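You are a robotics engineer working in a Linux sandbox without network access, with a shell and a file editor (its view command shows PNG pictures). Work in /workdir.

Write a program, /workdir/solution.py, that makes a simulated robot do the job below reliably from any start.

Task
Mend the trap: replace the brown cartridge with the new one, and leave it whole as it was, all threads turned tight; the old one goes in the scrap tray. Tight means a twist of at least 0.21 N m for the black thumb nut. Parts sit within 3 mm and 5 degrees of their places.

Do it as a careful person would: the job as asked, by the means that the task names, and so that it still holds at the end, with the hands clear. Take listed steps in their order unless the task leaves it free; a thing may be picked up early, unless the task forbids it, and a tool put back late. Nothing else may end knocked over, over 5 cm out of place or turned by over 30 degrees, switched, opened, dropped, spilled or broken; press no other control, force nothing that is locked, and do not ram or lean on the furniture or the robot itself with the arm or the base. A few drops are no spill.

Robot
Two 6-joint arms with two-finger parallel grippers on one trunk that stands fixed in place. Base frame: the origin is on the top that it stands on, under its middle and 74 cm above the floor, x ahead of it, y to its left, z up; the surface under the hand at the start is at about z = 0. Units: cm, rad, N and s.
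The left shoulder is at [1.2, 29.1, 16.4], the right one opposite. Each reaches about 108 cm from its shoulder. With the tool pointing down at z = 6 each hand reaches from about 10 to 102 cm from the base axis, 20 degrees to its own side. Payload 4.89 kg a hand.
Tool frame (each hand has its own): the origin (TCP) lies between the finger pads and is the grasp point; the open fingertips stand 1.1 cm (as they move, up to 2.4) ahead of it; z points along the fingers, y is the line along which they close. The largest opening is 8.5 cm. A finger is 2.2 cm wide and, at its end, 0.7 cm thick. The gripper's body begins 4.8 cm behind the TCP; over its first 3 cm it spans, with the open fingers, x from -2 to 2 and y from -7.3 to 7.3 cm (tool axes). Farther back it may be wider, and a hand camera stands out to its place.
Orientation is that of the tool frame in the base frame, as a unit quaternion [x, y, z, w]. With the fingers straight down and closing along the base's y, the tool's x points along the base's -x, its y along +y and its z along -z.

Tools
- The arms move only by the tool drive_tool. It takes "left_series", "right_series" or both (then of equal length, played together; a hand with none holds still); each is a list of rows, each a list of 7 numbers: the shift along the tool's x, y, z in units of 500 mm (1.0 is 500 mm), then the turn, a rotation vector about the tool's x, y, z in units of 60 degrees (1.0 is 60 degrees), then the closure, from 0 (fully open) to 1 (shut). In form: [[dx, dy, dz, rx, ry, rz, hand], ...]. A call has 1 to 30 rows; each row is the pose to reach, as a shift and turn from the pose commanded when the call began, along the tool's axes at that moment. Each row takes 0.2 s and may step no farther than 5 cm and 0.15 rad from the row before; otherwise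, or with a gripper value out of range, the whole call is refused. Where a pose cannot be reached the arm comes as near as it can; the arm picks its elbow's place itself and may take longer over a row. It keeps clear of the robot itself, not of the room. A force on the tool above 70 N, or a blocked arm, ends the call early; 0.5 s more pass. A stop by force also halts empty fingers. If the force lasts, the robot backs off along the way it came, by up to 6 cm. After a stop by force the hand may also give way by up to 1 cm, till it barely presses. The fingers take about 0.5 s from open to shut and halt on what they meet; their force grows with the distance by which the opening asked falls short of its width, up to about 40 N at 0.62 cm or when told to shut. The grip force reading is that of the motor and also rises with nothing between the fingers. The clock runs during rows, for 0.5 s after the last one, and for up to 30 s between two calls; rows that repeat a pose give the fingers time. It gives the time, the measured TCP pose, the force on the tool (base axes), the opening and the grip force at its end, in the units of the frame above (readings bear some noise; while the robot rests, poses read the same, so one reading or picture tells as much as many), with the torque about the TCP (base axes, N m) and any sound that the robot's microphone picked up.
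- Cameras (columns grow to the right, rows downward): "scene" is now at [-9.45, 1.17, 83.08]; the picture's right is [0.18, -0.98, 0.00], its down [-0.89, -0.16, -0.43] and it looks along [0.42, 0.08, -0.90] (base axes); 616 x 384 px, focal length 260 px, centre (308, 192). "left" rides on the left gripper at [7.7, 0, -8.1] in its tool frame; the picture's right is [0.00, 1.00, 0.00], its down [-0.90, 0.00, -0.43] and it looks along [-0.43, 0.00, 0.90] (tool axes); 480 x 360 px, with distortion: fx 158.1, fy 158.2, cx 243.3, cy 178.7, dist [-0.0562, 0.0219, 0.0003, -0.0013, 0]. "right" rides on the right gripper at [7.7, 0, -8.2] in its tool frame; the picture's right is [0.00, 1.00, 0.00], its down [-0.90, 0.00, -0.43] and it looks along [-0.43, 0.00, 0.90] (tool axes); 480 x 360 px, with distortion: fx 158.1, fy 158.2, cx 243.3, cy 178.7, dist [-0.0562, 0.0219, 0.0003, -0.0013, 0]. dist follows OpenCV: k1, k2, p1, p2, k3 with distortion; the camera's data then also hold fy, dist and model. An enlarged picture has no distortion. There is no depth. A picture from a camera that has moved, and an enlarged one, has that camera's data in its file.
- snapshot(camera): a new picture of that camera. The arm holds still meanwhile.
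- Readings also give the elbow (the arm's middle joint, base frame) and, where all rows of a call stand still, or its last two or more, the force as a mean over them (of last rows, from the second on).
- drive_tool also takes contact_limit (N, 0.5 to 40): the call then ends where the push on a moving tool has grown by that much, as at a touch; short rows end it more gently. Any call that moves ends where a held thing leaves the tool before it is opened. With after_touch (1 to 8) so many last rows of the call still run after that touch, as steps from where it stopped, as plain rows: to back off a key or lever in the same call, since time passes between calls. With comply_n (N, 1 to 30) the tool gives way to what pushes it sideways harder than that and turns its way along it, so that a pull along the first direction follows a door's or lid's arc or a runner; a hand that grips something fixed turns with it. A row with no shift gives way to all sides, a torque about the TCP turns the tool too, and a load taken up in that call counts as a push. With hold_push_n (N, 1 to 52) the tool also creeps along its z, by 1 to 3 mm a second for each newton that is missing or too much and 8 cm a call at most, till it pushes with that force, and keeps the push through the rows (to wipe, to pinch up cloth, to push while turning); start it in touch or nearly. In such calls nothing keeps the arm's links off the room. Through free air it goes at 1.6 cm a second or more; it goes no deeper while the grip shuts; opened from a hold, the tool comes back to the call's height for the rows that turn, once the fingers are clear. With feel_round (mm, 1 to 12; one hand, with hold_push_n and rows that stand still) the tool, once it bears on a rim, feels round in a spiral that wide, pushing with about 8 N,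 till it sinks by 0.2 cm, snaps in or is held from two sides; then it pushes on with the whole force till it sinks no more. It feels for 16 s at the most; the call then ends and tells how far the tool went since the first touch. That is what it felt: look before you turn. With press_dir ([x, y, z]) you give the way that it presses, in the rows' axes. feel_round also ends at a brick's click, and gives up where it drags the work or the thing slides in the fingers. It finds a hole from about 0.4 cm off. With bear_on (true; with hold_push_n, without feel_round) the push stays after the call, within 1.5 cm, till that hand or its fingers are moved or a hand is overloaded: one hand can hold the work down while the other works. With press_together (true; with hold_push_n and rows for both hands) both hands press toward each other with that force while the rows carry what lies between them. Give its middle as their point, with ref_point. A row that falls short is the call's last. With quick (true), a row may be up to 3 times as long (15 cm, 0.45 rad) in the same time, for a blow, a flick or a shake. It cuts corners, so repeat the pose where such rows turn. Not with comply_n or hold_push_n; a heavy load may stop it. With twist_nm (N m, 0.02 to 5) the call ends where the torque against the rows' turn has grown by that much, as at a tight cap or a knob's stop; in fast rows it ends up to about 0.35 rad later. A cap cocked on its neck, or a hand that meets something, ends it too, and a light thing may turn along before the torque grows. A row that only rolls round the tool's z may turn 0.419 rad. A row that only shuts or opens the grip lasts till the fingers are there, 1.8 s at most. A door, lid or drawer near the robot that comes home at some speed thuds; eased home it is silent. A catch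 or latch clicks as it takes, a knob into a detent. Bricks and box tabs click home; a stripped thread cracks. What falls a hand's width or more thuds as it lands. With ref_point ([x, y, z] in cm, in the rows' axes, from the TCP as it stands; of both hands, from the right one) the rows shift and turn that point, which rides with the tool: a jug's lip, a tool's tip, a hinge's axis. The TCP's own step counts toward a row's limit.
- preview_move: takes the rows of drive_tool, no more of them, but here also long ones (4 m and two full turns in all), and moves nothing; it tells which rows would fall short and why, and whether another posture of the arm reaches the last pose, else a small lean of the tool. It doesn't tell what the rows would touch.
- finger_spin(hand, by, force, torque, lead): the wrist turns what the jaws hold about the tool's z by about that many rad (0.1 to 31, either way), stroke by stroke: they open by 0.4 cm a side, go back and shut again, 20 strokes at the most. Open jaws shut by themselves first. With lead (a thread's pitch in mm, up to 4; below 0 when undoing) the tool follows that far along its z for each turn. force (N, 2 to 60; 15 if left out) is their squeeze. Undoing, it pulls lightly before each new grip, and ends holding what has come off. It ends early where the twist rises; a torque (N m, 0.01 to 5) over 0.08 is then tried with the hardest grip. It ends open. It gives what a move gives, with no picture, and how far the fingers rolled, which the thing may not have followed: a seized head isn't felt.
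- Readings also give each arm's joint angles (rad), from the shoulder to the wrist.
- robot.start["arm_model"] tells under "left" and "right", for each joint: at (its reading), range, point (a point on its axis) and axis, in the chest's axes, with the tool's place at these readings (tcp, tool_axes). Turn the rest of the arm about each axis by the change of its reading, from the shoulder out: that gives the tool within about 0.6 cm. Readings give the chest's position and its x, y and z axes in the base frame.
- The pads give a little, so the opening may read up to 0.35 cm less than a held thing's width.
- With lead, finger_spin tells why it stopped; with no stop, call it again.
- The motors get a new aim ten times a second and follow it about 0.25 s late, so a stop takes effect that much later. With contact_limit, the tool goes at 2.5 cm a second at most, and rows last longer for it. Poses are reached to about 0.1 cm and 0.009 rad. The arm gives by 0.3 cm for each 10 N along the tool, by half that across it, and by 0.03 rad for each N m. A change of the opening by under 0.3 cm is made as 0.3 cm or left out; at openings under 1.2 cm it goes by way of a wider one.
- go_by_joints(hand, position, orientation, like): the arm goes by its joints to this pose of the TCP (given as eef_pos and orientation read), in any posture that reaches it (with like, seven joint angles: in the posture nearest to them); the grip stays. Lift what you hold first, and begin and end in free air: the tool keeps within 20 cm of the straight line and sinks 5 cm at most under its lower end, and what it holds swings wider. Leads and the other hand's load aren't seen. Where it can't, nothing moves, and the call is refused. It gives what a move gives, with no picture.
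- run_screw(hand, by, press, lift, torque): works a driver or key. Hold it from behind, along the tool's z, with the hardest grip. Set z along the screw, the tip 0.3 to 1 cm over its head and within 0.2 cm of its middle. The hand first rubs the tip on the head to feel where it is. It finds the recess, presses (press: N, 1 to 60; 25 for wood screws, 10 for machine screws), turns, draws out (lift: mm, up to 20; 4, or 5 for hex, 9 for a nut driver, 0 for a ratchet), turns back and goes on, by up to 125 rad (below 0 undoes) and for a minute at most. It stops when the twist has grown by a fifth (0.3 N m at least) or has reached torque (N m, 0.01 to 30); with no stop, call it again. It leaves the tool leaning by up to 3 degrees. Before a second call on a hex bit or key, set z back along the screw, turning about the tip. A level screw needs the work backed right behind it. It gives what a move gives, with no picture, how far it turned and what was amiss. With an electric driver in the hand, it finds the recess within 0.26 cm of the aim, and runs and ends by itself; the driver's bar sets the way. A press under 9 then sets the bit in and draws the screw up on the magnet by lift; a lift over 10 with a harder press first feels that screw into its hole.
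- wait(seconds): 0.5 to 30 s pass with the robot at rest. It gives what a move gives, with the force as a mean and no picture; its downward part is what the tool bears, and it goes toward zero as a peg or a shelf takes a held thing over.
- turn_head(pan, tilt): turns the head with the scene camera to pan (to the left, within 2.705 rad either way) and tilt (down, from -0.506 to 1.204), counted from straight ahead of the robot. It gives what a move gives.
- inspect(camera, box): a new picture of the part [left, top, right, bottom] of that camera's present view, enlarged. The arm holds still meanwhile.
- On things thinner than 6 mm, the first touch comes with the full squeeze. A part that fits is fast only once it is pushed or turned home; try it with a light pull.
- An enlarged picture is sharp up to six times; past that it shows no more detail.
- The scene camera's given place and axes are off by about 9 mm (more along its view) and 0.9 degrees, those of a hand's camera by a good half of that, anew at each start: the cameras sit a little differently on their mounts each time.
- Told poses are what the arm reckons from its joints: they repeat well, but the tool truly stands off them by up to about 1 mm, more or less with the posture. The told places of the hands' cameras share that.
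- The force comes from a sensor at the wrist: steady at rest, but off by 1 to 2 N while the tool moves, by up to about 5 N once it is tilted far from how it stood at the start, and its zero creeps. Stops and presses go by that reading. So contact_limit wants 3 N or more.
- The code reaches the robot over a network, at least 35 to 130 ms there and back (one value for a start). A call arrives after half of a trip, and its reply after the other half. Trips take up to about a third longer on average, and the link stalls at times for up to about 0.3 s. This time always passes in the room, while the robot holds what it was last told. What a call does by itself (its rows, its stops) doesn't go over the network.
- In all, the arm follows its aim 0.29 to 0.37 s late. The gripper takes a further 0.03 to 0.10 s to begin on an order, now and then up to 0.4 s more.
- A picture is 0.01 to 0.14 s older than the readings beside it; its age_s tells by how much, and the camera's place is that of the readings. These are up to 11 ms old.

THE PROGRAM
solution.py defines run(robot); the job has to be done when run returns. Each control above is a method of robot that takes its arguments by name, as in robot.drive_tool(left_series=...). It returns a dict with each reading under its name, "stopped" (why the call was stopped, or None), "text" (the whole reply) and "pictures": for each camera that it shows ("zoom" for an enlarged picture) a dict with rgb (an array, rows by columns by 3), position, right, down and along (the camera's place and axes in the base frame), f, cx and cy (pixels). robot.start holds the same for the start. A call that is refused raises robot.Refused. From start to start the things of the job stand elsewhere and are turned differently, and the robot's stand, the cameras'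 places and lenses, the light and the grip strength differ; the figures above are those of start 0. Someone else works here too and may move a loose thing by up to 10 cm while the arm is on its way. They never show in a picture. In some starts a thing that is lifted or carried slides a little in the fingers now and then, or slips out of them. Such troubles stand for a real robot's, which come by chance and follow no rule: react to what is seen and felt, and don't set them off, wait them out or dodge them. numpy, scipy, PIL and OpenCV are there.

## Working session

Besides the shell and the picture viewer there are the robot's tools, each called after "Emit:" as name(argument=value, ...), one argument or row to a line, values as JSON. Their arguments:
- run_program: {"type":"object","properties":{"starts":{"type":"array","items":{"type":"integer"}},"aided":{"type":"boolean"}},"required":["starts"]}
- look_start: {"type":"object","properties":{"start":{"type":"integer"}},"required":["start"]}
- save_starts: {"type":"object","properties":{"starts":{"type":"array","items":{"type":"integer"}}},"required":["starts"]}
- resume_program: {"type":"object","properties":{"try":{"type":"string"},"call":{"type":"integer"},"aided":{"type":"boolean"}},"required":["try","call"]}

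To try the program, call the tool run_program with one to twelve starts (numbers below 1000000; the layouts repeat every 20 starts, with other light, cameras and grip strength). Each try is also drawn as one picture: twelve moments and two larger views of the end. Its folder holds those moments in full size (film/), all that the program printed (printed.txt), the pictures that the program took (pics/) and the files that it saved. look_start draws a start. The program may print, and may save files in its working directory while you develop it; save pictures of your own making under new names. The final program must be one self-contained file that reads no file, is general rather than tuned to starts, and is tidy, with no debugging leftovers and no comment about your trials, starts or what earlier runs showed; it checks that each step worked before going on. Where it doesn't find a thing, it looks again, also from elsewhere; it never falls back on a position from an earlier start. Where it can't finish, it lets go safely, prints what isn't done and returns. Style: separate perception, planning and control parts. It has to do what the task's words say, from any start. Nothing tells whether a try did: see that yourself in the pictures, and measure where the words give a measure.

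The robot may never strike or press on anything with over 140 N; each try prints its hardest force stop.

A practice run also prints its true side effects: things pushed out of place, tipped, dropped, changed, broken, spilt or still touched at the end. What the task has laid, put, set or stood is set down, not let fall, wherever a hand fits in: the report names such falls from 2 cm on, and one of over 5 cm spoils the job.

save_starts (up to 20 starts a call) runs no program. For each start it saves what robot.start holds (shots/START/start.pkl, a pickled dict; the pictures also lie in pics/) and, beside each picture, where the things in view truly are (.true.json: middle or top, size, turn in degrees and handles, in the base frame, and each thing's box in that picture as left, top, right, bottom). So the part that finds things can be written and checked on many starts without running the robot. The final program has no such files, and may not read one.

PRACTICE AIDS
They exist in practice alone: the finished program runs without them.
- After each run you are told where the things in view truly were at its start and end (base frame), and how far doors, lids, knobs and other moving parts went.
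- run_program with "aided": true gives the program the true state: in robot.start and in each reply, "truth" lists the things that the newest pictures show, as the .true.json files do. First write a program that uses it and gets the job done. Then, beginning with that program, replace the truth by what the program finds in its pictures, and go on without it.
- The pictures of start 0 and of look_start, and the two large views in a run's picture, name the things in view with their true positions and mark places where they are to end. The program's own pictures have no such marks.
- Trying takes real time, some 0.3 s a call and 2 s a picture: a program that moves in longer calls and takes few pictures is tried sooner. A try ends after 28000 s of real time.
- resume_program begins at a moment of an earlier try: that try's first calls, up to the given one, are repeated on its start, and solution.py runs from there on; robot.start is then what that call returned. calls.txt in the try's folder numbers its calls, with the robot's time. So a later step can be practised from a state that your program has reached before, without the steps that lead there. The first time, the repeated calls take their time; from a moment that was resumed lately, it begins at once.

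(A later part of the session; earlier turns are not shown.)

```bash
cd /workdir && ls src dev runs | head -80 && wc -l src/* dev/* && cat src/a_model.py src/b_see.py
```

```text
dev:
base.py
build.sh
e1.py
e10.py
e11.py
e2.py
e3.py
e4.py
e5.py
e6.py
e7.py
e8.py
e9.py
extra.py
lab.py
spy.py
sub.py

runs:
002_start0
003_start0
004_start0
005_start0
006_start0
007_start0
008_start0
009_start0
010_start1
010_start11
010_start12
010_start13
010_start17
010_start19
010_start2
010_start4
010_start5
010_start7
010_start8
010_start9
011_start0
011_start7
012_start0
012_start3
013_start11
013_start2
014_start11
015_start10
015_start11
015_start12
015_start14
015_start15
015_start17
015_start2
015_start3
015_start5
015_start6
015_start8
015_start9

src:
a_model.py
b_see.py
c_parts.py
d_plan.py
e_ctl.py
f_job.py
  175 src/a_model.py
  248 src/b_see.py
  173 src/c_parts.py
  130 src/d_plan.py
  202 src/e_ctl.py
  406 src/f_job.py
   64 dev/base.py
    6 dev/build.sh
   21 dev/e1.py
   36 dev/e10.py
   18 dev/e11.py
   30 dev/e2.py
   16 dev/e3.py
   17 dev/e4.py
   32 dev/e5.py
   25 dev/e6.py
   35 dev/e7.py
   36 dev/e8.py
   30 dev/e9.py
   19 dev/extra.py
   32 dev/lab.py
   64 dev/spy.py
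    3 dev/sub.py
 1818 total
"""Mend the trap: swap the brown cartridge for the new one and screw the trap tight again.

The program has five parts: the shapes of the things, perception, planning, control and the job.
Lengths are in cm, angles in rad, forces in N and twists in N m.
"""
from dataclasses import dataclass

import cv2
import numpy as np
from scipy import ndimage
from scipy.optimize import least_squares
from scipy.spatial.transform import Rotation

# ======================================================================================
# Shapes
# ======================================================================================

UP = np.array([0.0, 0.0, 1.0])


def spin(yaw):
    """The rotation matrix of a turn about the vertical."""
    c, s = np.cos(yaw), np.sin(yaw)
    return np.array([[c, -s, 0.0], [s, c, 0.0], [0.0, 0.0, 1.0]])


def at(point, z):
    """The point moved up or down to the height z."""
    return np.array([point[0], point[1], z], float)


def apart(a, b):
    """The level distance between two points."""
    return float(np.hypot(a[0] - b[0], a[1] - b[1]))


def wrap(angle, period=2 * np.pi):
    return (angle + period / 2) % period - period / 2


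@dataclass
class Solid:
    """A box, or a cylinder about its own z, with its place in the base frame."""
    half: np.ndarray
    round: bool
    centre: np.ndarray
    axes: np.ndarray

    def moved(self, shift=(0, 0, 0), yaw=0.0):
        return Solid(self.half, self.round, self.centre + shift, spin(yaw) @ self.axes)

    def to_base(self, points):
        return points @ self.axes.T + self.centre

    def corners(self):
        """Points whose convex hull is the solid."""
        if self.round:
            a = np.linspace(0, 2 * np.pi, 24, endpoint=False)
            flat = np.c_[np.cos(a), np.sin(a)]
        else:
            flat = np.array([[1, 1], [1, -1], [-1, -1], [-1, 1]])
        ends = [np.c_[flat, np.full(len(flat), z)] for z in (-1, 1)]
        return self.to_base(np.vstack(ends) * self.half)

    def edges(self, eye, spacing=0.25):
        """Points on the edges seen from the eye, the edges' directions there (both in the
        solid's own axes), and which of the points lie on its outline."""
        eye = (eye - self.centre) @ self.axes
        runs = self._round_edges(eye, spacing) if self.round else self._box_edges(eye, spacing)
        return (np.vstack([p for p, _, _ in runs]),
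                np.vstack([np.broadcast_to(d, p.shape) for p, d, _ in runs]),
                np.concatenate([np.broadcast_to(o, len(p)) for p, _, o in runs]))

    def _round_edges(self, eye, spacing):
        radius, height = self.half[0], self.half[2]
        a = np.linspace(0, 2 * np.pi, int(2 * np.pi * radius / spacing), endpoint=False)
        out, along = np.c_[np.cos(a), np.sin(a), 0 * a], np.c_[-np.sin(a), np.cos(a), 0 * a]
        side_seen = out @ eye > radius
        runs = []
        for end in (-1, 1):
            end_seen = end * eye[2] > height
            seen = side_seen | end_seen
            runs.append((radius * out[seen] + end * height * UP, along[seen],
                         (side_seen != end_seen)[seen]))
        distance = np.hypot(eye[0], eye[1])
        if distance > radius:
            steps = np.arange(spacing - height, height - spacing / 2, spacing)
            for side in (-1, 1):
                a = np.arctan2(eye[1], eye[0]) + side * np.arccos(radius / distance)
                runs.append((radius * spin(a)[:, 0] + np.outer(steps, UP), UP, True))
        return runs

    def _box_edges(self, eye, spacing):
        runs, unit = [], np.eye(3)
        for k in range(3):
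            i, j = (k + 1) % 3, (k + 2) % 3
            count = max(1, int(2 * self.half[k] / spacing) - 1)
            steps = np.linspace(-self.half[k], self.half[k], count + 2)[1:-1]
            for si, sj in ((1, 1), (1, -1), (-1, 1), (-1, -1)):
                first, second = si * eye[i] > self.half[i], sj * eye[j] > self.half[j]
                if first or second:
                    middle = si * self.half[i] * unit[i] + sj * self.half[j] * unit[j]
                    runs.append((middle + np.outer(steps, unit[k]), unit[k], first != second))
        return runs


def box(half_x, half_y, foot, top, place=(0, 0), yaw=0.0):
    return Solid(np.array([half_x, half_y, (top - foot) / 2]), False,
                 at(place, (foot + top) / 2), spin(yaw))


def drum(radius, foot, top, place=(0, 0)):
    return Solid(np.array([radius, radius, (top - foot) / 2]), True,
                 at(place, (foot + top) / 2), np.eye(3))


@dataclass(frozen=True)
class Kind:
    """A kind of loose part: its size, where it sits on the trap and how it is gripped."""
    name: str
    half: tuple      # half sizes, standing upright
    round: bool
    seat: float      # height of its foot on the trap
    hang: float      # how far its foot hangs under the grasp point
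    opening: float   # the jaws' opening before the grip

    @property
    def height(self):
        return 2 * self.half[2]

    @property
    def width(self):
        return 2 * self.half[1]

    def standing(self, place, foot=0.0, yaw=0.0):
        return Solid(np.array(self.half), self.round, at(place, foot + self.half[2]), spin(yaw))


NUT = Kind("thumb nut", (1.45, 1.45, 0.9), True, 11.5, 2.55, 4.4)
BAR = Kind("clamp bar", (5.8, 1.2, 0.6), False, 10.3, 2.55, 4.4)
HOOD = Kind("hood", (2.9, 2.9, 3.5), True, 3.3, 6.0, 7.6)
OLD = Kind("brown cartridge", (2.0, 2.0, 2.75), True, 3.3, 5.0, 6.0)
NEW = Kind("new cartridge", (2.0, 2.0, 2.75), True, 3.3, 5.0, 6.0)

STUD_OFFSET, STUD_TOP = 4.4, 12.8
THREAD_PITCH, THREAD_START = 0.125, 12.2    # a nut's foot is this high where the thread begins
TRAP_TOP = NUT.seat + NUT.height
HOOD_BAND = 1.15                            # height of the blue band above the hood's foot
TRAY_HALF, TRAY_FLOOR, TRAY_RIM = (8.5, 6.5), 0.4, 4.0


@dataclass
class Trap:
    """The trap's middle on the bench, and the direction of the line through its studs."""
    place: np.ndarray
    yaw: float

    def stud(self, side):
        return self.place + side * STUD_OFFSET * spin(self.yaw)[:, 0]

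    def base(self):
        """Plate, ports and body."""
        return [box(8.6, 5.05, 0.0, 0.3, self.place, self.yaw),
                box(8.9, 1.7, 0.3, 3.9, self.place, self.yaw),
                box(5.62, 4.46, 0.3, 3.9, self.place, self.yaw)]

    def studs(self):
        return [drum(0.4, 3.9, STUD_TOP, self.stud(side)) for side in (-1, 1)]

    def whole(self):
        """The solids of the whole trap from the bottom up; the fourth encloses the hood."""
        return self.base() + [drum(3.3, 3.9, BAR.seat, self.place).moved(yaw=self.yaw),
                              BAR.standing(self.place, BAR.seat, self.yaw),
                              NUT.standing(self.stud(-1), NUT.seat, self.yaw),
                              NUT.standing(self.stud(1), NUT.seat, self.yaw)]


# ======================================================================================
# Perception
# ======================================================================================

HAND_MOUNT_ERROR = np.array([0.4] * 3 + [0.012] * 3)
SCENE_MOUNT_ERROR = np.array([1.0] * 3 + [0.016] * 3)


class View:
    """An undistorted picture with its camera; hiders are solids that block the sight."""

    def __init__(self, picture, mount=np.zeros(6), hiders=()):
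        self.told_eye = np.array(picture["position"], float)
        self.told_axes = np.array([picture[key] for key in ("right", "down", "along")], float)
        self.focal = float(picture["f"])
        self.middle = np.array([picture["cx"], picture["cy"]], float)
        self.image = white_balanced(cv2.GaussianBlur(np.float32(picture["rgb"]), (0, 0), 0.8))
        self.hiders = list(hiders)
        self.remount(mount)

    def remount(self, mount):
        """Correct the told camera by a shift and a rotation vector, both in its own axes."""
        self.eye = self.told_eye + mount[:3] @ self.told_axes
        self.axes = Rotation.from_rotvec(mount[3:]).as_matrix() @ self.told_axes

    def project(self, points):
        local = (points - self.eye) @ self.axes.T
        return local[..., :2] / np.maximum(local[..., 2:], 0.5) * self.focal + self.middle

    def scale(self, point):
        """Pixels per cm at a point."""
        return self.focal / max((point - self.eye) @ self.axes[2], 0.5)

    def sample(self, pixels, image=None, border=cv2.BORDER_REPLICATE):
        image = self.image if image is None else image
        if not pixels.size:
            return np.zeros(pixels.shape[:-1] + image.shape[2:], image.dtype)
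        grid = np.float32(pixels).reshape(len(pixels), -1, 2)
        values = cv2.remap(image, grid, None, cv2.INTER_LINEAR, borderMode=border)
        return values.reshape(pixels.shape[:-1] + image.shape[2:])

    def cover(self, solids, margin=3):
        """The mask of the pixels that the solids cover."""
        mask = np.zeros(self.image.shape[:2], np.uint8)
        for solid in solids:
            hull = cv2.convexHull(np.int32(np.round(self.project(solid.corners()))))
            cv2.fillConvexPoly(mask, hull, 1)
            cv2.polylines(mask, [hull], True, 1, 2 * margin + 1)
        return mask

    def open_to(self, target, others=()):
        """The mask of the pixels where nothing stands before the target point."""
        reach = np.linalg.norm(target - self.eye)
        nearer = [s for s in others if np.linalg.norm(s.centre - self.eye) < reach]
        mask = 1 - self.cover(self.hiders + nearer)
        mask[:3] = mask[-3:] = mask[:, :3] = mask[:, -3:] = 0
        return mask

    def shows(self, pixels, mask):
        return self.sample(pixels, mask, cv2.BORDER_CONSTANT) > 0

    def from_above(self, place, reach, z, scale):
        """The level plane at height z round a place: its points, their colours, which are seen."""
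        steps = np.arange(-reach, reach, 1 / scale)
        x, y = np.meshgrid(place[0] + steps, place[1] + steps, indexing="ij")
        points = np.stack([x, y, np.full_like(x, z)], axis=-1)
        pixels = self.project(points)
        blur = 0.45 * self.scale(at(place, z)) / scale
        image = cv2.GaussianBlur(self.image, (0, 0), blur) if blur > 0.8 else self.image
        return points, self.sample(pixels, image), self.shows(pixels, self.open_to(self.eye))


def white_balanced(image):
    """The image with its grey things, which are most of it, made truly grey."""
    pixels = image[::4, ::4].reshape(-1, 3) + 4
    spread = np.ptp(pixels, axis=1) / pixels.max(axis=1)
    grey = pixels[spread <= max(0.3, np.quantile(spread, 0.2))]
    return image / np.median(grey / grey.mean(axis=1, keepdims=True), axis=0).astype(np.float32)


def shares(colours):
    """Red, green and blue as parts of their sum."""
    return np.moveaxis((colours + 3) / (colours + 3).sum(axis=-1, keepdims=True), -1, 0)


def is_red(colours):
    red, green, blue = shares(colours)
    return (red > 0.5) & (green - blue < 0.4 * (red - blue))


def is_yellow(colours):
    red, green, blue = shares(colours)
    return (red - blue > 0.22) & (green - blue > 0.42 * (red - blue))


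def edge_directions(image, floor):
    """Per pixel, the cosine and sine of twice the gradient's angle, fading where it is faint."""
    log = np.log(image + 12)
    du, dv = cv2.Sobel(log, -1, 1, 0) / 8, cv2.Sobel(log, -1, 0, 1) / 8
    field = np.stack([(du * du - dv * dv).sum(-1), (2 * du * dv).sum(-1)], axis=-1)
    return field / ((du * du + dv * dv).sum(-1, keepdims=True) + floor ** 2)


# ---- Fitting solids to edges ----------------------------------------------------------

@dataclass
class Trace:
    """Points on a solid's edges (in its own axes), their pixels and the edges' normals there."""
    points: np.ndarray
    pixels: np.ndarray
    normals: np.ndarray

    def __getitem__(self, keep):
        return Trace(self.points[keep], self.pixels[keep], self.normals[keep])

    def misses(self, view, solid):
        """How far, in pixels, the solid's edges pass by the traced ones."""
        return ((view.project(solid.to_base(self.points)) - self.pixels) * self.normals).sum(axis=1)


def expected_edges(view, solid, mask, outline=True, top=False):
    """Where the solid's outline and the rim of its top show in the view."""
    points, directions, on_outline = solid.edges(view.eye)
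    on_top = points @ solid.axes[2] > np.abs(solid.axes[2]) @ solid.half - 0.05
    keep = (on_outline & outline) | (on_top & top)
    points, directions = points[keep], directions[keep]
    pixels = view.project(solid.to_base(points))
    along = view.project(solid.to_base(points + 0.01 * directions)) - pixels
    normals = along[:, ::-1] * [1, -1] / (np.linalg.norm(along, axis=1, keepdims=True) + 1e-9)
    return Trace(points, pixels, normals)[view.shows(pixels, mask)]


def snapped(view, trace, reach, faintest=0.03):
    """The trace moved onto the nearest clear edges within reach; points with none are left out."""
    steps = np.arange(-reach - 2, reach + 3)
    across = steps[None, :, None, None] * trace.normals[:, None, None]
    along = np.arange(-2, 3)[None, None, :, None] * (trace.normals[:, ::-1] * [1, -1])[:, None, None]
    profiles = view.sample(trace.pixels[:, None, None] + across + along).mean(axis=2)
    level = np.linalg.norm(profiles, axis=-1).mean(axis=1, keepdims=True) + 30
    slope = np.linalg.norm(profiles[:, 2:] - profiles[:, :-2], axis=-1) / level
    before, here, after = slope[:, :-2], slope[:, 1:-1], slope[:, 2:]
    nearness = np.exp(-0.5 * (steps[2:-2] / (0.6 * reach)) ** 2)
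    merit = np.minimum(here, 0.25) * nearness * ((here > before) & (here >= after) & (here > faintest))
    best = np.arange(len(merit)), merit.argmax(axis=1)
    bend = np.minimum(before[best] - 2 * here[best] + after[best], -1e-9)
    offsets = steps[2:-2][best[1]] + np.clip(0.5 * (before[best] - after[best]) / bend, -0.5, 0.5)
    moved = Trace(trace.points, trace.pixels + offsets[:, None] * trace.normals, trace.normals)
    return moved[merit[best] > 0]


def trap_edges(view, solids):
    """The edges of the whole trap that show in the view, by the solid's number."""
    traces = {}
    for number in (0, 2, 4, 5, 6):
        mask = view.open_to(view.eye) * (1 - view.cover(solids[number + 1:]))
        traces[number] = expected_edges(view, solids[number], mask, number >= 4, number <= 4)
    return traces


def slid_into_place(view, traces, reach):
    """The traces shifted and scaled as a whole to where they match the picture's edges best."""
    pixels = np.vstack([trace.pixels for trace in traces.values()])[::2]
    normals = np.vstack([trace.normals for trace in traces.values()])[::2]
    wanted = np.c_[normals[:, 0] ** 2 - normals[:, 1] ** 2, 2 * normals[:, 0] * normals[:, 1]]
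    field = edge_directions(cv2.GaussianBlur(view.image, (0, 0), 1.5), 0.02)
    steps = np.linspace(-reach, reach, 2 * int(reach / 2) + 1)
    shifts = np.stack(np.meshgrid(steps, steps), axis=-1).reshape(-1, 2)
    middle, options = pixels.mean(axis=0), []
    for size in (0.95, 0.975, 1.0, 1.025, 1.05):
        moved = (middle + size * (pixels - middle))[None] + shifts[:, None]
        match = (view.sample(moved, field) * wanted).sum(axis=(1, 2))
        options.append((match.max(), size, shifts[match.argmax()]))
    _, size, shift = max(options, key=lambda option: option[0])
    return {number: Trace(t.points, middle + size * (t.pixels - middle) + shift, t.normals)
            for number, t in traces.items()}


def calibrate(views, trap, mount_error, trap_error):
    """Fit the camera's mount and the trap's pose together to views of the whole trap.

    Returns both, and the share of the trap's edges that the worst view bears out."""
    guess = np.r_[np.zeros(6), trap.place[:2], trap.yaw]
    error = np.r_[mount_error, trap_error]

    def arranged(values):
        for view in views:
            view.remount(values[:6])
        return Trap(at(values[6:8], 0), values[8])

    def residuals(values, found):
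        solids = arranged(values).whole()
        return np.concatenate([trace.misses(view, solids[number]) for view, number, trace in found]
                              + [(values - guess) / error])

    values = guess
    for stage, reach in enumerate((7, 7, 4, 3)):
        solids, found = arranged(values).whole(), []
        for view in views:
            traces = trap_edges(view, solids)
            if sum(len(trace.points) for trace in traces.values()) < 60:
                return values[:6], trap, 0.0
            if stage == 0:
                slack = 2.5 * np.hypot(mount_error[0], trap_error[0])
                traces = slid_into_place(view, traces, min(slack * view.scale(solids[4].centre), 60))
            found += [(view, number, snapped(view, trace, reach)) for number, trace in traces.items()]
        values = least_squares(residuals, values, args=(found,), x_scale=error, loss="cauchy",
                               f_scale=0.25 * reach, max_nfev=30).x
    trap = arranged(values)
    return values[:6], trap, min(trap_support(view, trap) for view in views)


def trap_support(view, trap, numbers=(0, 2, 4, 5, 6), reach=2):
    """The share of the edges of these solids of the whole trap that the view bears out."""
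    traces = [trace for number, trace in trap_edges(view, trap.whole()).items() if number in numbers]
    found = sum(len(snapped(view, trace, reach).points) for trace in traces)
    return found / max(sum(len(trace.points) for trace in traces), 1)


# ---- Coloured things ------------------------------------------------------------------

def coloured_patches(view, place, reach, z, test):
    """The patches of a colour in the plane at height z, the largest first, each as its bounding
    rectangle: middle, length, width and direction."""
    scale = 5
    points, colours, seen = view.from_above(place, reach, z, scale)
    mask = cv2.morphologyEx(np.uint8(test(colours) & seen), cv2.MORPH_CLOSE, np.ones((3, 3)))
    count, labels, stats, _ = cv2.connectedComponentsWithStats(mask)
    patches = []
    for label in 1 + np.argsort(-stats[1:count, cv2.CC_STAT_AREA])[:8]:
        middle, (a, b), angle = cv2.minAreaRect(np.float32(points[labels == label][:, :2]))
        patches.append((at(middle, z), max(a, b), min(a, b), np.radians(angle + 90 * (a < b))))
    return patches


def spot_traps(view, place, reach):
    """Rough poses of what may be the whole trap, going by the red of its bar."""
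    patches = coloured_patches(view, place, reach, BAR.seat + BAR.height / 2, is_red)
    return [Trap(at(middle, 0), wrap(yaw - np.pi / 2, np.pi) + np.pi / 2)
            for middle, length, width, yaw in patches if 4.5 < length < 14 and 1.3 < width < 5]


def find_tray(view, place, reach):
    for middle, length, width, yaw in coloured_patches(view, place, reach, 0.8 * TRAY_RIM, is_yellow):
        if abs(length - 2 * TRAY_HALF[0]) < 2.5 and abs(width - 2 * TRAY_HALF[1]) < 2.5:
            return box(*TRAY_HALF, 0.0, TRAY_RIM, middle, yaw)
    return None
```

```bash
cd /workdir && cat src/c_parts.py src/d_plan.py
```

```text
# ---- Loose parts ----------------------------------------------------------------------

def ring_places(view, radius, z, place, reach, count):
    """The places where level rings of this radius, at this height, show most clearly."""
    scale = float(np.clip(view.scale(at(place, z)), 6, 10))
    points, colours, seen = view.from_above(place, reach + radius + 0.5, z, scale)
    field = edge_directions(cv2.GaussianBlur(colours, (0, 0), 0.7), 0.02) * seen[..., None]
    steps = np.arange(-int(radius * scale) - 3, int(radius * scale) + 4)
    u, v = np.meshgrid(steps, steps)
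    ring, angle = np.exp(-0.5 * (np.hypot(u, v) - radius * scale) ** 2), 2 * np.arctan2(v, u)
    match = sum(cv2.filter2D(field[..., k], -1, np.float32(ring * wave(angle) / ring.sum()),
                             borderType=cv2.BORDER_CONSTANT) for k, wave in enumerate((np.cos, np.sin)))
    peaks = (match == ndimage.maximum_filter(match, int(1.5 * scale))) & (match > 0.08)
    peaks &= np.linalg.norm(points[..., :2] - place[:2], axis=-1) <= reach
    return points[peaks][np.argsort(-match[peaks])[:count]]


def fit_solid(view, solid, mask, trace_of, turning):
    """Shift the solid level, and turn it if so asked, until its edges lie on the picture's."""
    for slack in (0.45, 0.25, 0.12):
        reach = max(2, round(slack * view.scale(solid.centre)))
        trace = trace_of(view, solid, mask, reach)
        if len(trace.points) < 12:
            break

        def residuals(values, start=solid, trace=trace):
            moved = start.moved((*values[:2], 0), turning * values[2])
            return np.r_[trace.misses(view, moved), values * [1, 1, 3]]

        values = least_squares(residuals, np.zeros(3), loss="cauchy", f_scale=0.25 * reach, max_nfev=15).x
        solid = solid.moved((*values[:2], 0), turning * values[2])
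    return solid


def outline_trace(view, solid, mask, reach):
    return snapped(view, expected_edges(view, solid, mask), reach, 0.05)


def rim_trace(view, solid, mask, reach):
    return snapped(view, expected_edges(view, solid, mask, outline=False, top=True), reach, 0.015)


def expected_band(view, solid, mask):
    a = np.linspace(0, 2 * np.pi, 72, endpoint=False)
    points = np.c_[solid.half[0] * np.cos(a), solid.half[0] * np.sin(a), 0 * a + HOOD_BAND - solid.half[2]]
    pixels = view.project(solid.to_base(points))
    along = np.roll(pixels, 1, axis=0) - np.roll(pixels, -1, axis=0)
    normals = along[:, ::-1] * [1, -1] / (np.linalg.norm(along, axis=1, keepdims=True) + 1e-9)
    return Trace(points, pixels, normals)[view.shows(pixels, mask)]


def band_trace(view, solid, mask, reach):
    """The hood's band: the middle of a line that is darker and bluer than both its sides."""
    trace = expected_band(view, solid, mask)
    side = max(2, round(0.22 * view.scale(solid.centre)))
    steps = np.arange(-reach - side, reach + side + 1)
    across = steps[None, :, None, None] * trace.normals[:, None, None]
    along = np.arange(-2, 3)[None, None, :, None] * (trace.normals[:, ::-1] * [1, -1])[:, None, None]
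    log = np.log(view.sample(trace.pixels[:, None, None] + across + along).mean(axis=2) + 12)
    ink = log[..., 2] - 0.8 * (log[..., 0] + log[..., 1])
    ridge = ink[:, side:-side] - np.maximum(ink[:, :-2 * side], ink[:, 2 * side:])
    peak = ridge.max(axis=1, keepdims=True, initial=0)
    near = np.abs(steps[side:-side] - steps[side:-side][ridge.argmax(axis=1)][:, None]) <= side
    weight = np.maximum(ridge - 0.4 * peak, 0) * near + 1e-9
    offsets = weight @ steps[side:-side] / weight.sum(axis=1)
    moved = Trace(trace.points, trace.pixels + offsets[:, None] * trace.normals, trace.normals)
    return moved[peak[:, 0] > 0.04]


def support(view, solid, mask, trace_of, expected):
    """The share of the expected edge points that the picture bears out closely."""
    scale = view.scale(solid.centre)
    trace = trace_of(view, solid, mask, max(2, round(0.15 * scale)))
    close = np.abs(trace.misses(view, solid)) < max(0.8, 0.08 * scale)
    return close.sum() / max(len(expected.points), 1)


def colours_of(view, solid, mask):
    """The colours within the solid's outline, and those of a strip round it."""
    pad = max(2, round(0.2 * view.scale(solid.centre)))
    body = view.cover([solid], 0)
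    inner = cv2.erode(body, np.ones((pad + 1, pad + 1))) & mask
    strip = (view.cover([solid], 3 * pad) - view.cover([solid], pad)) & mask
    return view.image[inner > 0], view.image[strip > 0]


def ribbing(view, solid, mask):
    """How strongly lengthwise stripes show on the side of a cylinder, as a share of its brightness."""
    eye = (view.eye - solid.centre) @ solid.axes
    distance = np.hypot(eye[0], eye[1])
    if distance < 1.5 * solid.half[0]:
        return 0.0
    a = np.arctan2(eye[1], eye[0]) + np.linspace(-0.7, 0.7, 60) * np.arccos(solid.half[0] / distance)
    a, z = np.meshgrid(a, np.linspace(-0.7, 0.6, 12))
    pixels = view.project(solid.to_base(np.stack([np.cos(a), np.sin(a), z], axis=-1) * solid.half))
    log = np.log(view.sample(pixels).mean(axis=-1) + 12)
    stripes = (log - ndimage.gaussian_filter1d(log, 4, axis=1)) * view.shows(pixels, mask)
    return float(np.sqrt(max(np.mean(stripes[:6].mean(axis=0) * stripes[6:].mean(axis=0)), 0)))


def ramp(value, low, high):
    return float(np.clip((value - low) / (high - low), 0, 1))


def likeness(view, kind, solid, mask):
    """How well, from 0 to 1, the picture shows a part of this kind just there."""
    outline = expected_edges(view, solid, mask)
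    inside, around = colours_of(view, solid, mask)
    if len(outline.points) < 0.5 * solid.edges(view.eye)[2].sum() or min(len(inside), len(around)) < 20:
        return 0.0
    if kind is HOOD:
        band = expected_band(view, solid, mask)
        found = band_trace(view, solid, mask, 2).pixels
        if len(found) < 12:
            return 0.0
        red, _, blue = shares(view.sample(found))
        around_red, _, around_blue = shares(around)
        bluer = np.median(blue - red) - np.median(around_blue - around_red)
        return (support(view, solid, mask, band_trace, band) * ramp(bluer, 0.0, 0.025)
                * ramp(np.median(np.ptp(shares(inside), axis=0)), 0.2, 0.1))
    edges = support(view, solid, mask, outline_trace, outline)
    if kind is BAR:
        return edges * ramp(is_red(inside).mean() - is_red(around).mean(), 0.3, 0.7)
    red, _, blue = np.median(shares(inside), axis=1)
    darkness = np.median(inside.mean(axis=1)) / np.median(around.mean(axis=1))
    if kind is NUT:
        return edges * ramp(darkness, 0.85, 0.6) * ramp(abs(red - blue), 0.2, 0.12)
    if kind is OLD:
        return edges * ramp(red - blue, 0.08, 0.15) * ramp(darkness, 0.95, 0.75)
    rim = expected_edges(view, solid, mask, outline=False, top=True)
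    return (support(view, solid, mask, rim_trace, rim) * ramp(abs(red - blue), 0.16, 0.1)
            * ramp(darkness, 0.45, 0.65) * (0.35 + 0.65 * ramp(ribbing(view, solid, mask), 0.005, 0.025)))


TRACES = {NUT: outline_trace, BAR: outline_trace, HOOD: band_trace, OLD: outline_trace, NEW: rim_trace}


def standing_guesses(view, kind, place, reach, floor):
    if kind is BAR:
        patches = coloured_patches(view, place, reach + 7, floor + BAR.height / 2, is_red)
        return [BAR.standing(middle, floor, yaw) for middle, length, width, yaw in patches
                if length > 7 and width < 5 and apart(middle, place) <= reach + 1]
    z = floor + (HOOD_BAND if kind is HOOD else kind.height)
    count = int(np.clip(reach, 3, 20))
    return [kind.standing(point, floor) for point in ring_places(view, kind.half[0], z, place, reach, count)]


def find_parts(view, kind, place, reach, others=(), floor=0.0):
    """The sightings of parts of a kind within reach of a place, as (likeness, solid), best first."""
    sightings = []
    for guess in standing_guesses(view, kind, place, reach, floor):
        mask = view.open_to(guess.centre, others)
        solid = fit_solid(view, guess, mask, TRACES[kind], kind is BAR)
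        sightings.append((likeness(view, kind, solid, mask), solid))
    return sorted(sightings, key=lambda sighting: -sighting[0])


# ---- Everything else on the bench -----------------------------------------------------

def bare_bench(view, place, reach, known):
    """Points of the bench round a place, and which of them are bare: part of the one wide, smooth
    surface in the picture, or hidden by the known solids."""
    scale = 4
    points, colours, seen = view.from_above(place, reach, 0.0, scale)
    log = cv2.GaussianBlur(np.log(colours + 12), (0, 0), 0.8)
    slope = np.sqrt((cv2.Sobel(log, -1, 1, 0) ** 2 + cv2.Sobel(log, -1, 0, 1) ** 2).mean(-1)) / 8
    hidden = view.shows(view.project(points), view.cover(known, round(1.3 * view.scale(at(place, 0)))))
    rough = cv2.morphologyEx(np.uint8((slope > 0.028) & ~hidden), cv2.MORPH_CLOSE, np.ones((7, 7)))
    regions, _ = ndimage.label((rough == 0) & seen)
    bare = regions == 1 + np.bincount(regions.ravel(), minlength=2)[1:].argmax()
    return points, ~ndimage.binary_opening(~bare, np.ones((5, 5)))


# ======================================================================================
# Planning
# ======================================================================================

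TIP = 2.4            # the fingertips stand at most this far ahead of the grasp point
CAMERA = np.array([7.7, 0.0, -8.1])
YAWS = np.radians(np.arange(-105, 196, 15))


def tool_axes(yaw, lean=0.0):
    """The tool's axes: fingers down, leant about the line along which they close, then turned."""
    return spin(yaw) @ Rotation.from_rotvec([0, np.pi + lean, 0]).as_matrix()


def hand_blocks(opening):
    """The hand as boxes in the tool frame, each as its (low, high) along x, y and z."""
    blocks = [((-2.0, 2.0), (-7.3, 7.3), (-12.0, -4.8)),
              ((-4.5, 4.5), (-4.5, 4.5), (-12.0, -7.5)),
              ((2.0, 10.0), (-2.5, 2.5), (-12.0, -6.0)),
              ((-6.0, 6.0), (-6.0, 6.0), (-24.0, -12.0))]
    for side in (-1, 1):
        for half, thickness, z in ((1.1, 0.8, (0.5, TIP)), (1.3, 1.6, (-1.3, 0.5)), (2.0, 3.0, (-4.8, -1.3))):
            blocks.append(((-half, half), sorted((side * opening / 2, side * (opening / 2 + thickness))), z))
    return np.array(blocks)


def finger_solids(position, axes, opening):
    """The fingers and their knuckles, which hide part of the hand camera's view."""
    blocks = hand_blocks(opening)
    return [Solid(np.ptp(block, axis=1) / 2, False, position + axes @ block.mean(axis=1), axes)
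            for block in (blocks[0], *blocks[4:])]


def skin(blocks):
    """Points about 1 cm apart through the blocks."""
    grids = [np.meshgrid(*(np.linspace(low, high, int(np.ceil(high - low)) + 1) for low, high in block))
             for block in blocks]
    return np.vstack([np.stack(grid, axis=-1).reshape(-1, 3) for grid in grids])


class Room:
    """How high things stand over the bench, on a grid, and how much space that leaves the hand."""
    CELL, LEVEL, TALLEST = 0.5, 1.0, 27.0

    def __init__(self, corner, heights):
        self.corner, self.heights = corner, heights
        self._gaps = {}

    @classmethod
    def from_bare(cls, points, bare):
        """What is not bare bench counts as the higher the farther it reaches from bare bench."""
        stride = round(cls.CELL / (points[1, 0, 0] - points[0, 0, 0]))
        depth = ndimage.distance_transform_edt(~bare[::stride, ::stride]) * cls.CELL
        return cls(points[0, 0, :2], np.where(depth > 0, np.minimum(3 + 1.5 * depth, cls.TALLEST), 0))

    def including(self, solids, tray=None):
        heights = self.heights.copy()
        for solid in solids:
            heights = np.maximum(heights, self._footprint(solid, -1) * solid.corners()[:, 2].max())
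        if tray is not None:
            heights = np.maximum(heights, self._footprint(tray, 2) * TRAY_RIM)
        return Room(self.corner, heights)

    def _footprint(self, solid, line):
        cells = (solid.corners()[:, :2] - self.corner) / self.CELL
        hull = cv2.convexHull(np.int32(np.round(cells[:, ::-1])))
        return cv2.drawContours(np.zeros(self.heights.shape, np.uint8), [hull], 0, 1, line)

    def gap(self, points, level):
        """The level distance from the points to whatever stands higher than the level."""
        if level not in self._gaps:
            taken = np.pad(self.heights > level, 1, constant_values=level < self.TALLEST)
            free = ndimage.distance_transform_edt(~taken) - ndimage.distance_transform_edt(taken)
            self._gaps[level] = free[1:-1, 1:-1] * self.CELL if taken.any() else self.heights * 0 + 99
        cells = np.clip(np.round((points[..., :2] - self.corner) / self.CELL).astype(int),
                        0, np.array(self.heights.shape) - 1)
        return self._gaps[level][cells[..., 0], cells[..., 1]]

    def clearance(self, positions, yaw, opening, lean=0.0):
        """The least level gap round the hand at these positions, all of one height."""
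        positions = np.atleast_2d(positions)
        points = skin(hand_blocks(opening)) @ tool_axes(yaw, lean).T
        levels = np.maximum(np.floor((points[:, 2] + positions[0, 2] - 0.3) / self.LEVEL), 0) * self.LEVEL
        columns, lowest = np.round(points[:, :2]), np.argsort(levels)
        lowest = lowest[np.unique(columns[lowest], axis=0, return_index=True)[1]]
        points, levels = points[lowest], levels[lowest]
        return np.min([self.gap(positions[:, None] + points[levels == level], level).min(axis=1)
                       for level in np.unique(levels)], axis=0)


def aligned_yaws(direction, period=np.pi):
    """The hand's yaws at which its x lies along a level direction."""
    options = direction + period * np.arange(-4, 5)
    return options[(options > YAWS[0] - 0.3) & (options < YAWS[-1] + 0.1)]


def heading(vector):
    return float(np.arctan2(vector[1], vector[0]))


def ranked_yaws(room, position, opening, options, now):
    """The yaws by merit: room for the hand first, then a short turn from the present one."""
    merit = [min(room.clearance(position, yaw, opening)[0], 3.0) - 0.15 * abs(yaw - now) for yaw in options]
    return [float(options[k]) for k in np.argsort(merit)[::-1]]


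def parking_spots(room, kind, trap, keep_off, options):
    """Poses of the hand for setting a part down on bare bench near the trap, the best first."""
    steps = np.arange(-26.0, 26.5, 1.0)
    spots = np.array([at(trap.place + (x, y, 0), kind.hang) for x in steps for y in steps])
    spots = spots[room.gap(spots, 0.0) > kind.half[1] + 2.5]
    cost = np.linalg.norm(spots - trap.place, axis=1) / 12
    for place, distance in keep_off:
        cost += np.maximum(distance - np.linalg.norm(spots[:, :2] - place[:2], axis=1), 0)
    ranked = []
    for yaw in options if len(spots) else ():
        rim = kind.standing((0, 0), 0.0, yaw).corners()
        margin = np.minimum(room.gap(spots[:, None] + rim, 0.0).min(axis=1) - 1.0,
                            room.clearance(spots, yaw, kind.opening + 1))
        ranked += [(price, spot, float(yaw)) for price, spot, room_left
                   in zip(cost - np.minimum(margin, 2.5), spots, margin) if room_left > 0.5]
    chosen = []
    for _, spot, yaw in sorted(ranked, key=lambda entry: entry[0]):
        if all(apart(spot, other) > 3 or abs(yaw - other_yaw) > 1 for other, other_yaw in chosen):
            chosen.append((spot, yaw))
            if len(chosen) == 20:
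                break
    return chosen
```

```bash
cd /workdir && cat src/e_ctl.py
```

```text
# ======================================================================================
# Control
# ======================================================================================

FULL_OPENING = 8.5
STROKE = 2.8         # the wrist rolls this far to either side of its middle
GIVE = 0.03          # cm that the arm gives along the tool for each newton


class Setback(Exception):
    """A step did not work; it may be tried again."""


class Slipped(Setback):
    """The held part has left the fingers."""


class Hand:
    """One arm and its gripper, moved to poses given by position, yaw and lean."""

    def __init__(self, robot, side):
        self.robot, self.side = robot, side
        self.held_width = None
        self.note(robot.start)
        self.closure = float(np.clip(1 - self.width / FULL_OPENING, 0, 1))
        self.yaw = self.lean = 0.0
        self.resync(self.yaw)

    def note(self, reply):
        side = self.side
        self.position = np.array(reply[f"{side}_eef_pos"], float)
        self.axes = Rotation.from_quat(reply[f"{side}_orientation"]).as_matrix()
        self.width = reply[f"{side}_width"]
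        self.force = np.array(reply.get(f"{side}_mean force", reply[f"{side}_contact_force"]), float)
        self.wrist = reply[f"{side}_joint angles"][-1]
        return reply

    def resync(self, near_yaw):
        """Take the measured pose for the commanded one, as after a stop."""
        self.aim, self.aim_axes = self.position.copy(), self.axes
        self.yaw = near_yaw + wrap(heading(self.axes[:, 1]) - np.pi / 2 - near_yaw)

    def _series(self, rows):
        return {f"{self.side}_series": [[*map(float, np.r_[shift / 50, turn / np.radians(60)]), self.closure]
                                        for shift, turn in rows]}

    def _drive(self, rows, **guards):
        return self.note(self.robot.drive_tool(**self._series(rows), **guards)).get("stopped")

    def _check_hold(self):
        if self.held_width and self.width < 0.5 * self.held_width:
            self.held_width = None
            raise Slipped("the part slipped out of the fingers")

    def _row(self, pose):
        """The shift and turn from the commanded pose to this one, going the way the yaw goes."""
        turn = Rotation.from_matrix(self.aim_axes.T @ tool_axes(*pose[3:])).as_rotvec()
        if abs(pose[3] - self.yaw) > 2 and (turn @ self.aim_axes[2]) * (pose[3] - self.yaw) < 0:
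            turn = turn * (1 - 2 * np.pi / np.linalg.norm(turn))
        return (pose[:3] - self.aim) @ self.aim_axes, turn

    @staticmethod
    def _way(start, end, step, turn):
        count = max(1, int(np.ceil(max(np.linalg.norm(end[:3] - start[:3]) / step,
                                       np.linalg.norm(end[3:] - start[3:]) / turn))))
        return list(np.linspace(start, end, count + 1)[1:])

    def glide(self, position=None, yaw=None, lean=None, step=4.0, rest=1, **guards):
        """Move straight to a pose. Returns why the move was stopped, if it was."""
        start = np.r_[self.aim, self.yaw, self.lean]
        end = np.r_[self.aim if position is None else position,
                    self.yaw if yaw is None else yaw, self.lean if lean is None else lean]
        way = self._way(start, end, step, 0.135) + [end] * rest
        stopped = None
        while way and not stopped:
            poses, way, before = way[:30], way[30:], self.yaw
            stopped = self._drive([self._row(pose) for pose in poses], **guards)
            self.aim, (self.yaw, self.lean) = poses[-1][:3], poses[-1][3:]
            self.aim_axes = tool_axes(self.yaw, self.lean)
            if stopped or "hold_push_n" in guards:
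                self.resync((before + self.yaw) / 2)
            self._check_hold()
        return stopped

    def move(self, position=None, yaw=None, lean=None, step=4.0):
        """Move through free air."""
        if position is None and lean is None and not self.lean:
            stopped = self.roll(yaw)
        else:
            stopped = self.glide(position, yaw, lean, step)
        missed = np.linalg.norm(self.position - self.aim)
        if missed > 0.15:
            self.resync(self.yaw)
        if stopped or missed > 0.6:
            raise Setback(f"the arm did not get where it should ({stopped or 'out of reach'})")

    def settle(self):
        """Take out what the arm's friction has left between the aim and the measured place."""
        aim = self.aim
        if apart(self.position, aim) > 0.08:
            self.glide(aim + 0.6 * at(aim - self.position, 0))
            self.aim = aim

    def lower(self, z, limit=4.0, slow=2.5):
        """Go straight down to a height, the last part slowly. Returns whether it touched first."""
        if self.aim[2] > z + slow + 0.5 and self.glide(at(self.aim, z + slow), step=0.5, rest=0,
                                                       contact_limit=limit):
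            return True
        return bool(self.glide(at(self.aim, z), step=0.25, contact_limit=limit))

    def roll(self, yaw, pitch=0.0, step=0.41, **guards):
        """Turn about the upright tool's axis, rising by a thread's pitch for each turn."""
        start, count = self.yaw, max(1, int(np.ceil(abs(yaw - self.yaw) / step)))
        turns = np.r_[np.linspace(0, yaw - start, count + 1)[1:], yaw - start]
        stopped = self._drive([(-UP * turn * pitch / (2 * np.pi), -UP * turn) for turn in turns], **guards)
        self.aim = self.aim + UP * turns[-1] * pitch / (2 * np.pi)
        self.aim_axes, self.yaw = self.aim_axes @ spin(-turns[-1]), yaw
        if stopped:
            self.resync((start + yaw) / 2)
        self._check_hold()
        return stopped

    def roll_range(self):
        """The least and the greatest yaw for a stroke of the wrist where the hand now is."""
        middle = self.yaw + self.wrist
        return middle - STROKE, middle + STROKE

    def jaws(self, opening):
        self.held_width = None
        self.closure = float(np.clip(1 - opening / FULL_OPENING, 0, 1))
        if self._drive([(np.zeros(3), np.zeros(3))] * 3):
            self.resync(self.yaw)

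    def grip(self, width, slack=0.35):
        """Shut the fingers. Returns whether they hold something of that width."""
        self.jaws(0)
        if abs(self.width - width) <= slack:
            self.held_width = width
        return self.held_width is not None

    def pull(self, shift):
        """The force with which the held part resists a small shift; the hand then goes back."""
        start = self.aim
        self.glide(rest=2)
        place, force, way = self.position, self.force, shift / np.linalg.norm(shift)
        self.glide(start + shift, step=0.15, rest=2)
        felt = (force - self.force) @ way
        shortfall = (shift - (self.position - place)) @ way
        self.glide(start)
        return (felt + shortfall / GIVE) / 2

    def feel_in(self):
        """Feel round under a light push until the held part sinks in or is held from two sides."""
        self.glide(rest=2, hold_push_n=10, feel_round=4)

    def reaches(self, poses):
        """Whether the arm can go through these (position, yaw, lean) in turn."""
        start, rows = np.r_[self.aim, self.yaw, self.lean], []
        for position, yaw, lean in poses:
            end = np.r_[position, yaw, lean]
            rows += [self._row(pose) for pose in self._way(start, end, 15.0, 1.0)]
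            start = end
        return "every row is in reach" in self.robot.preview_move(**self._series(rows[:30]))["text"]


class Eyes:
    """Takes enlarged pictures of a place with the hand's camera or the scene camera."""

    def __init__(self, robot, hand):
        self.robot, self.hand = robot, hand
        self.hand_mount, self.scene_mount = np.zeros(6), np.zeros(6)
        start = robot.start["pictures"][hand.side]
        self._lens = start
        self._eye = (np.array(start["position"]) - hand.position) @ hand.axes
        self._axes = np.array([start[key] for key in ("right", "down", "along")]) @ hand.axes
        self._scene = robot.start["pictures"]["scene"]

    def turn_head(self, pan, tilt):
        self.hand.note(self.robot.turn_head(pan=pan, tilt=tilt))
        self._scene = self.robot.snapshot(camera="scene")["pictures"]["scene"]

    def _zoom(self, camera, whole, pixel, half_height):
        rows, columns = whole["rgb"].shape[:2]
        half = np.array([columns, rows]) * np.clip(half_height / rows, 1 / 12, 0.5)
        middle = np.clip(pixel, half, np.array([columns, rows]) - half)
        frame = [int(value) for value in np.r_[middle - half, middle + half]]
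        return self.robot.inspect(camera=camera, box=frame)["pictures"]["zoom"]

    def from_hand(self, point, reach):
        hand, lens = self.hand, self._lens
        local = self._axes @ ((point - hand.position) @ hand.axes - self._eye)
        depth = max(local[2], 1.0)
        pixel = lens["f"] * local[:2] / depth + (lens["cx"], lens["cy"])
        picture = self._zoom(hand.side, lens, pixel, lens["f"] * reach / depth)
        return View(picture, self.hand_mount, finger_solids(hand.position, hand.axes, hand.width))

    def from_head(self, point, reach):
        whole = View(self._scene, self.scene_mount)
        picture = self._zoom("scene", self._scene, whole.project(point), whole.scale(point) * reach)
        return View(picture, self.scene_mount)
```

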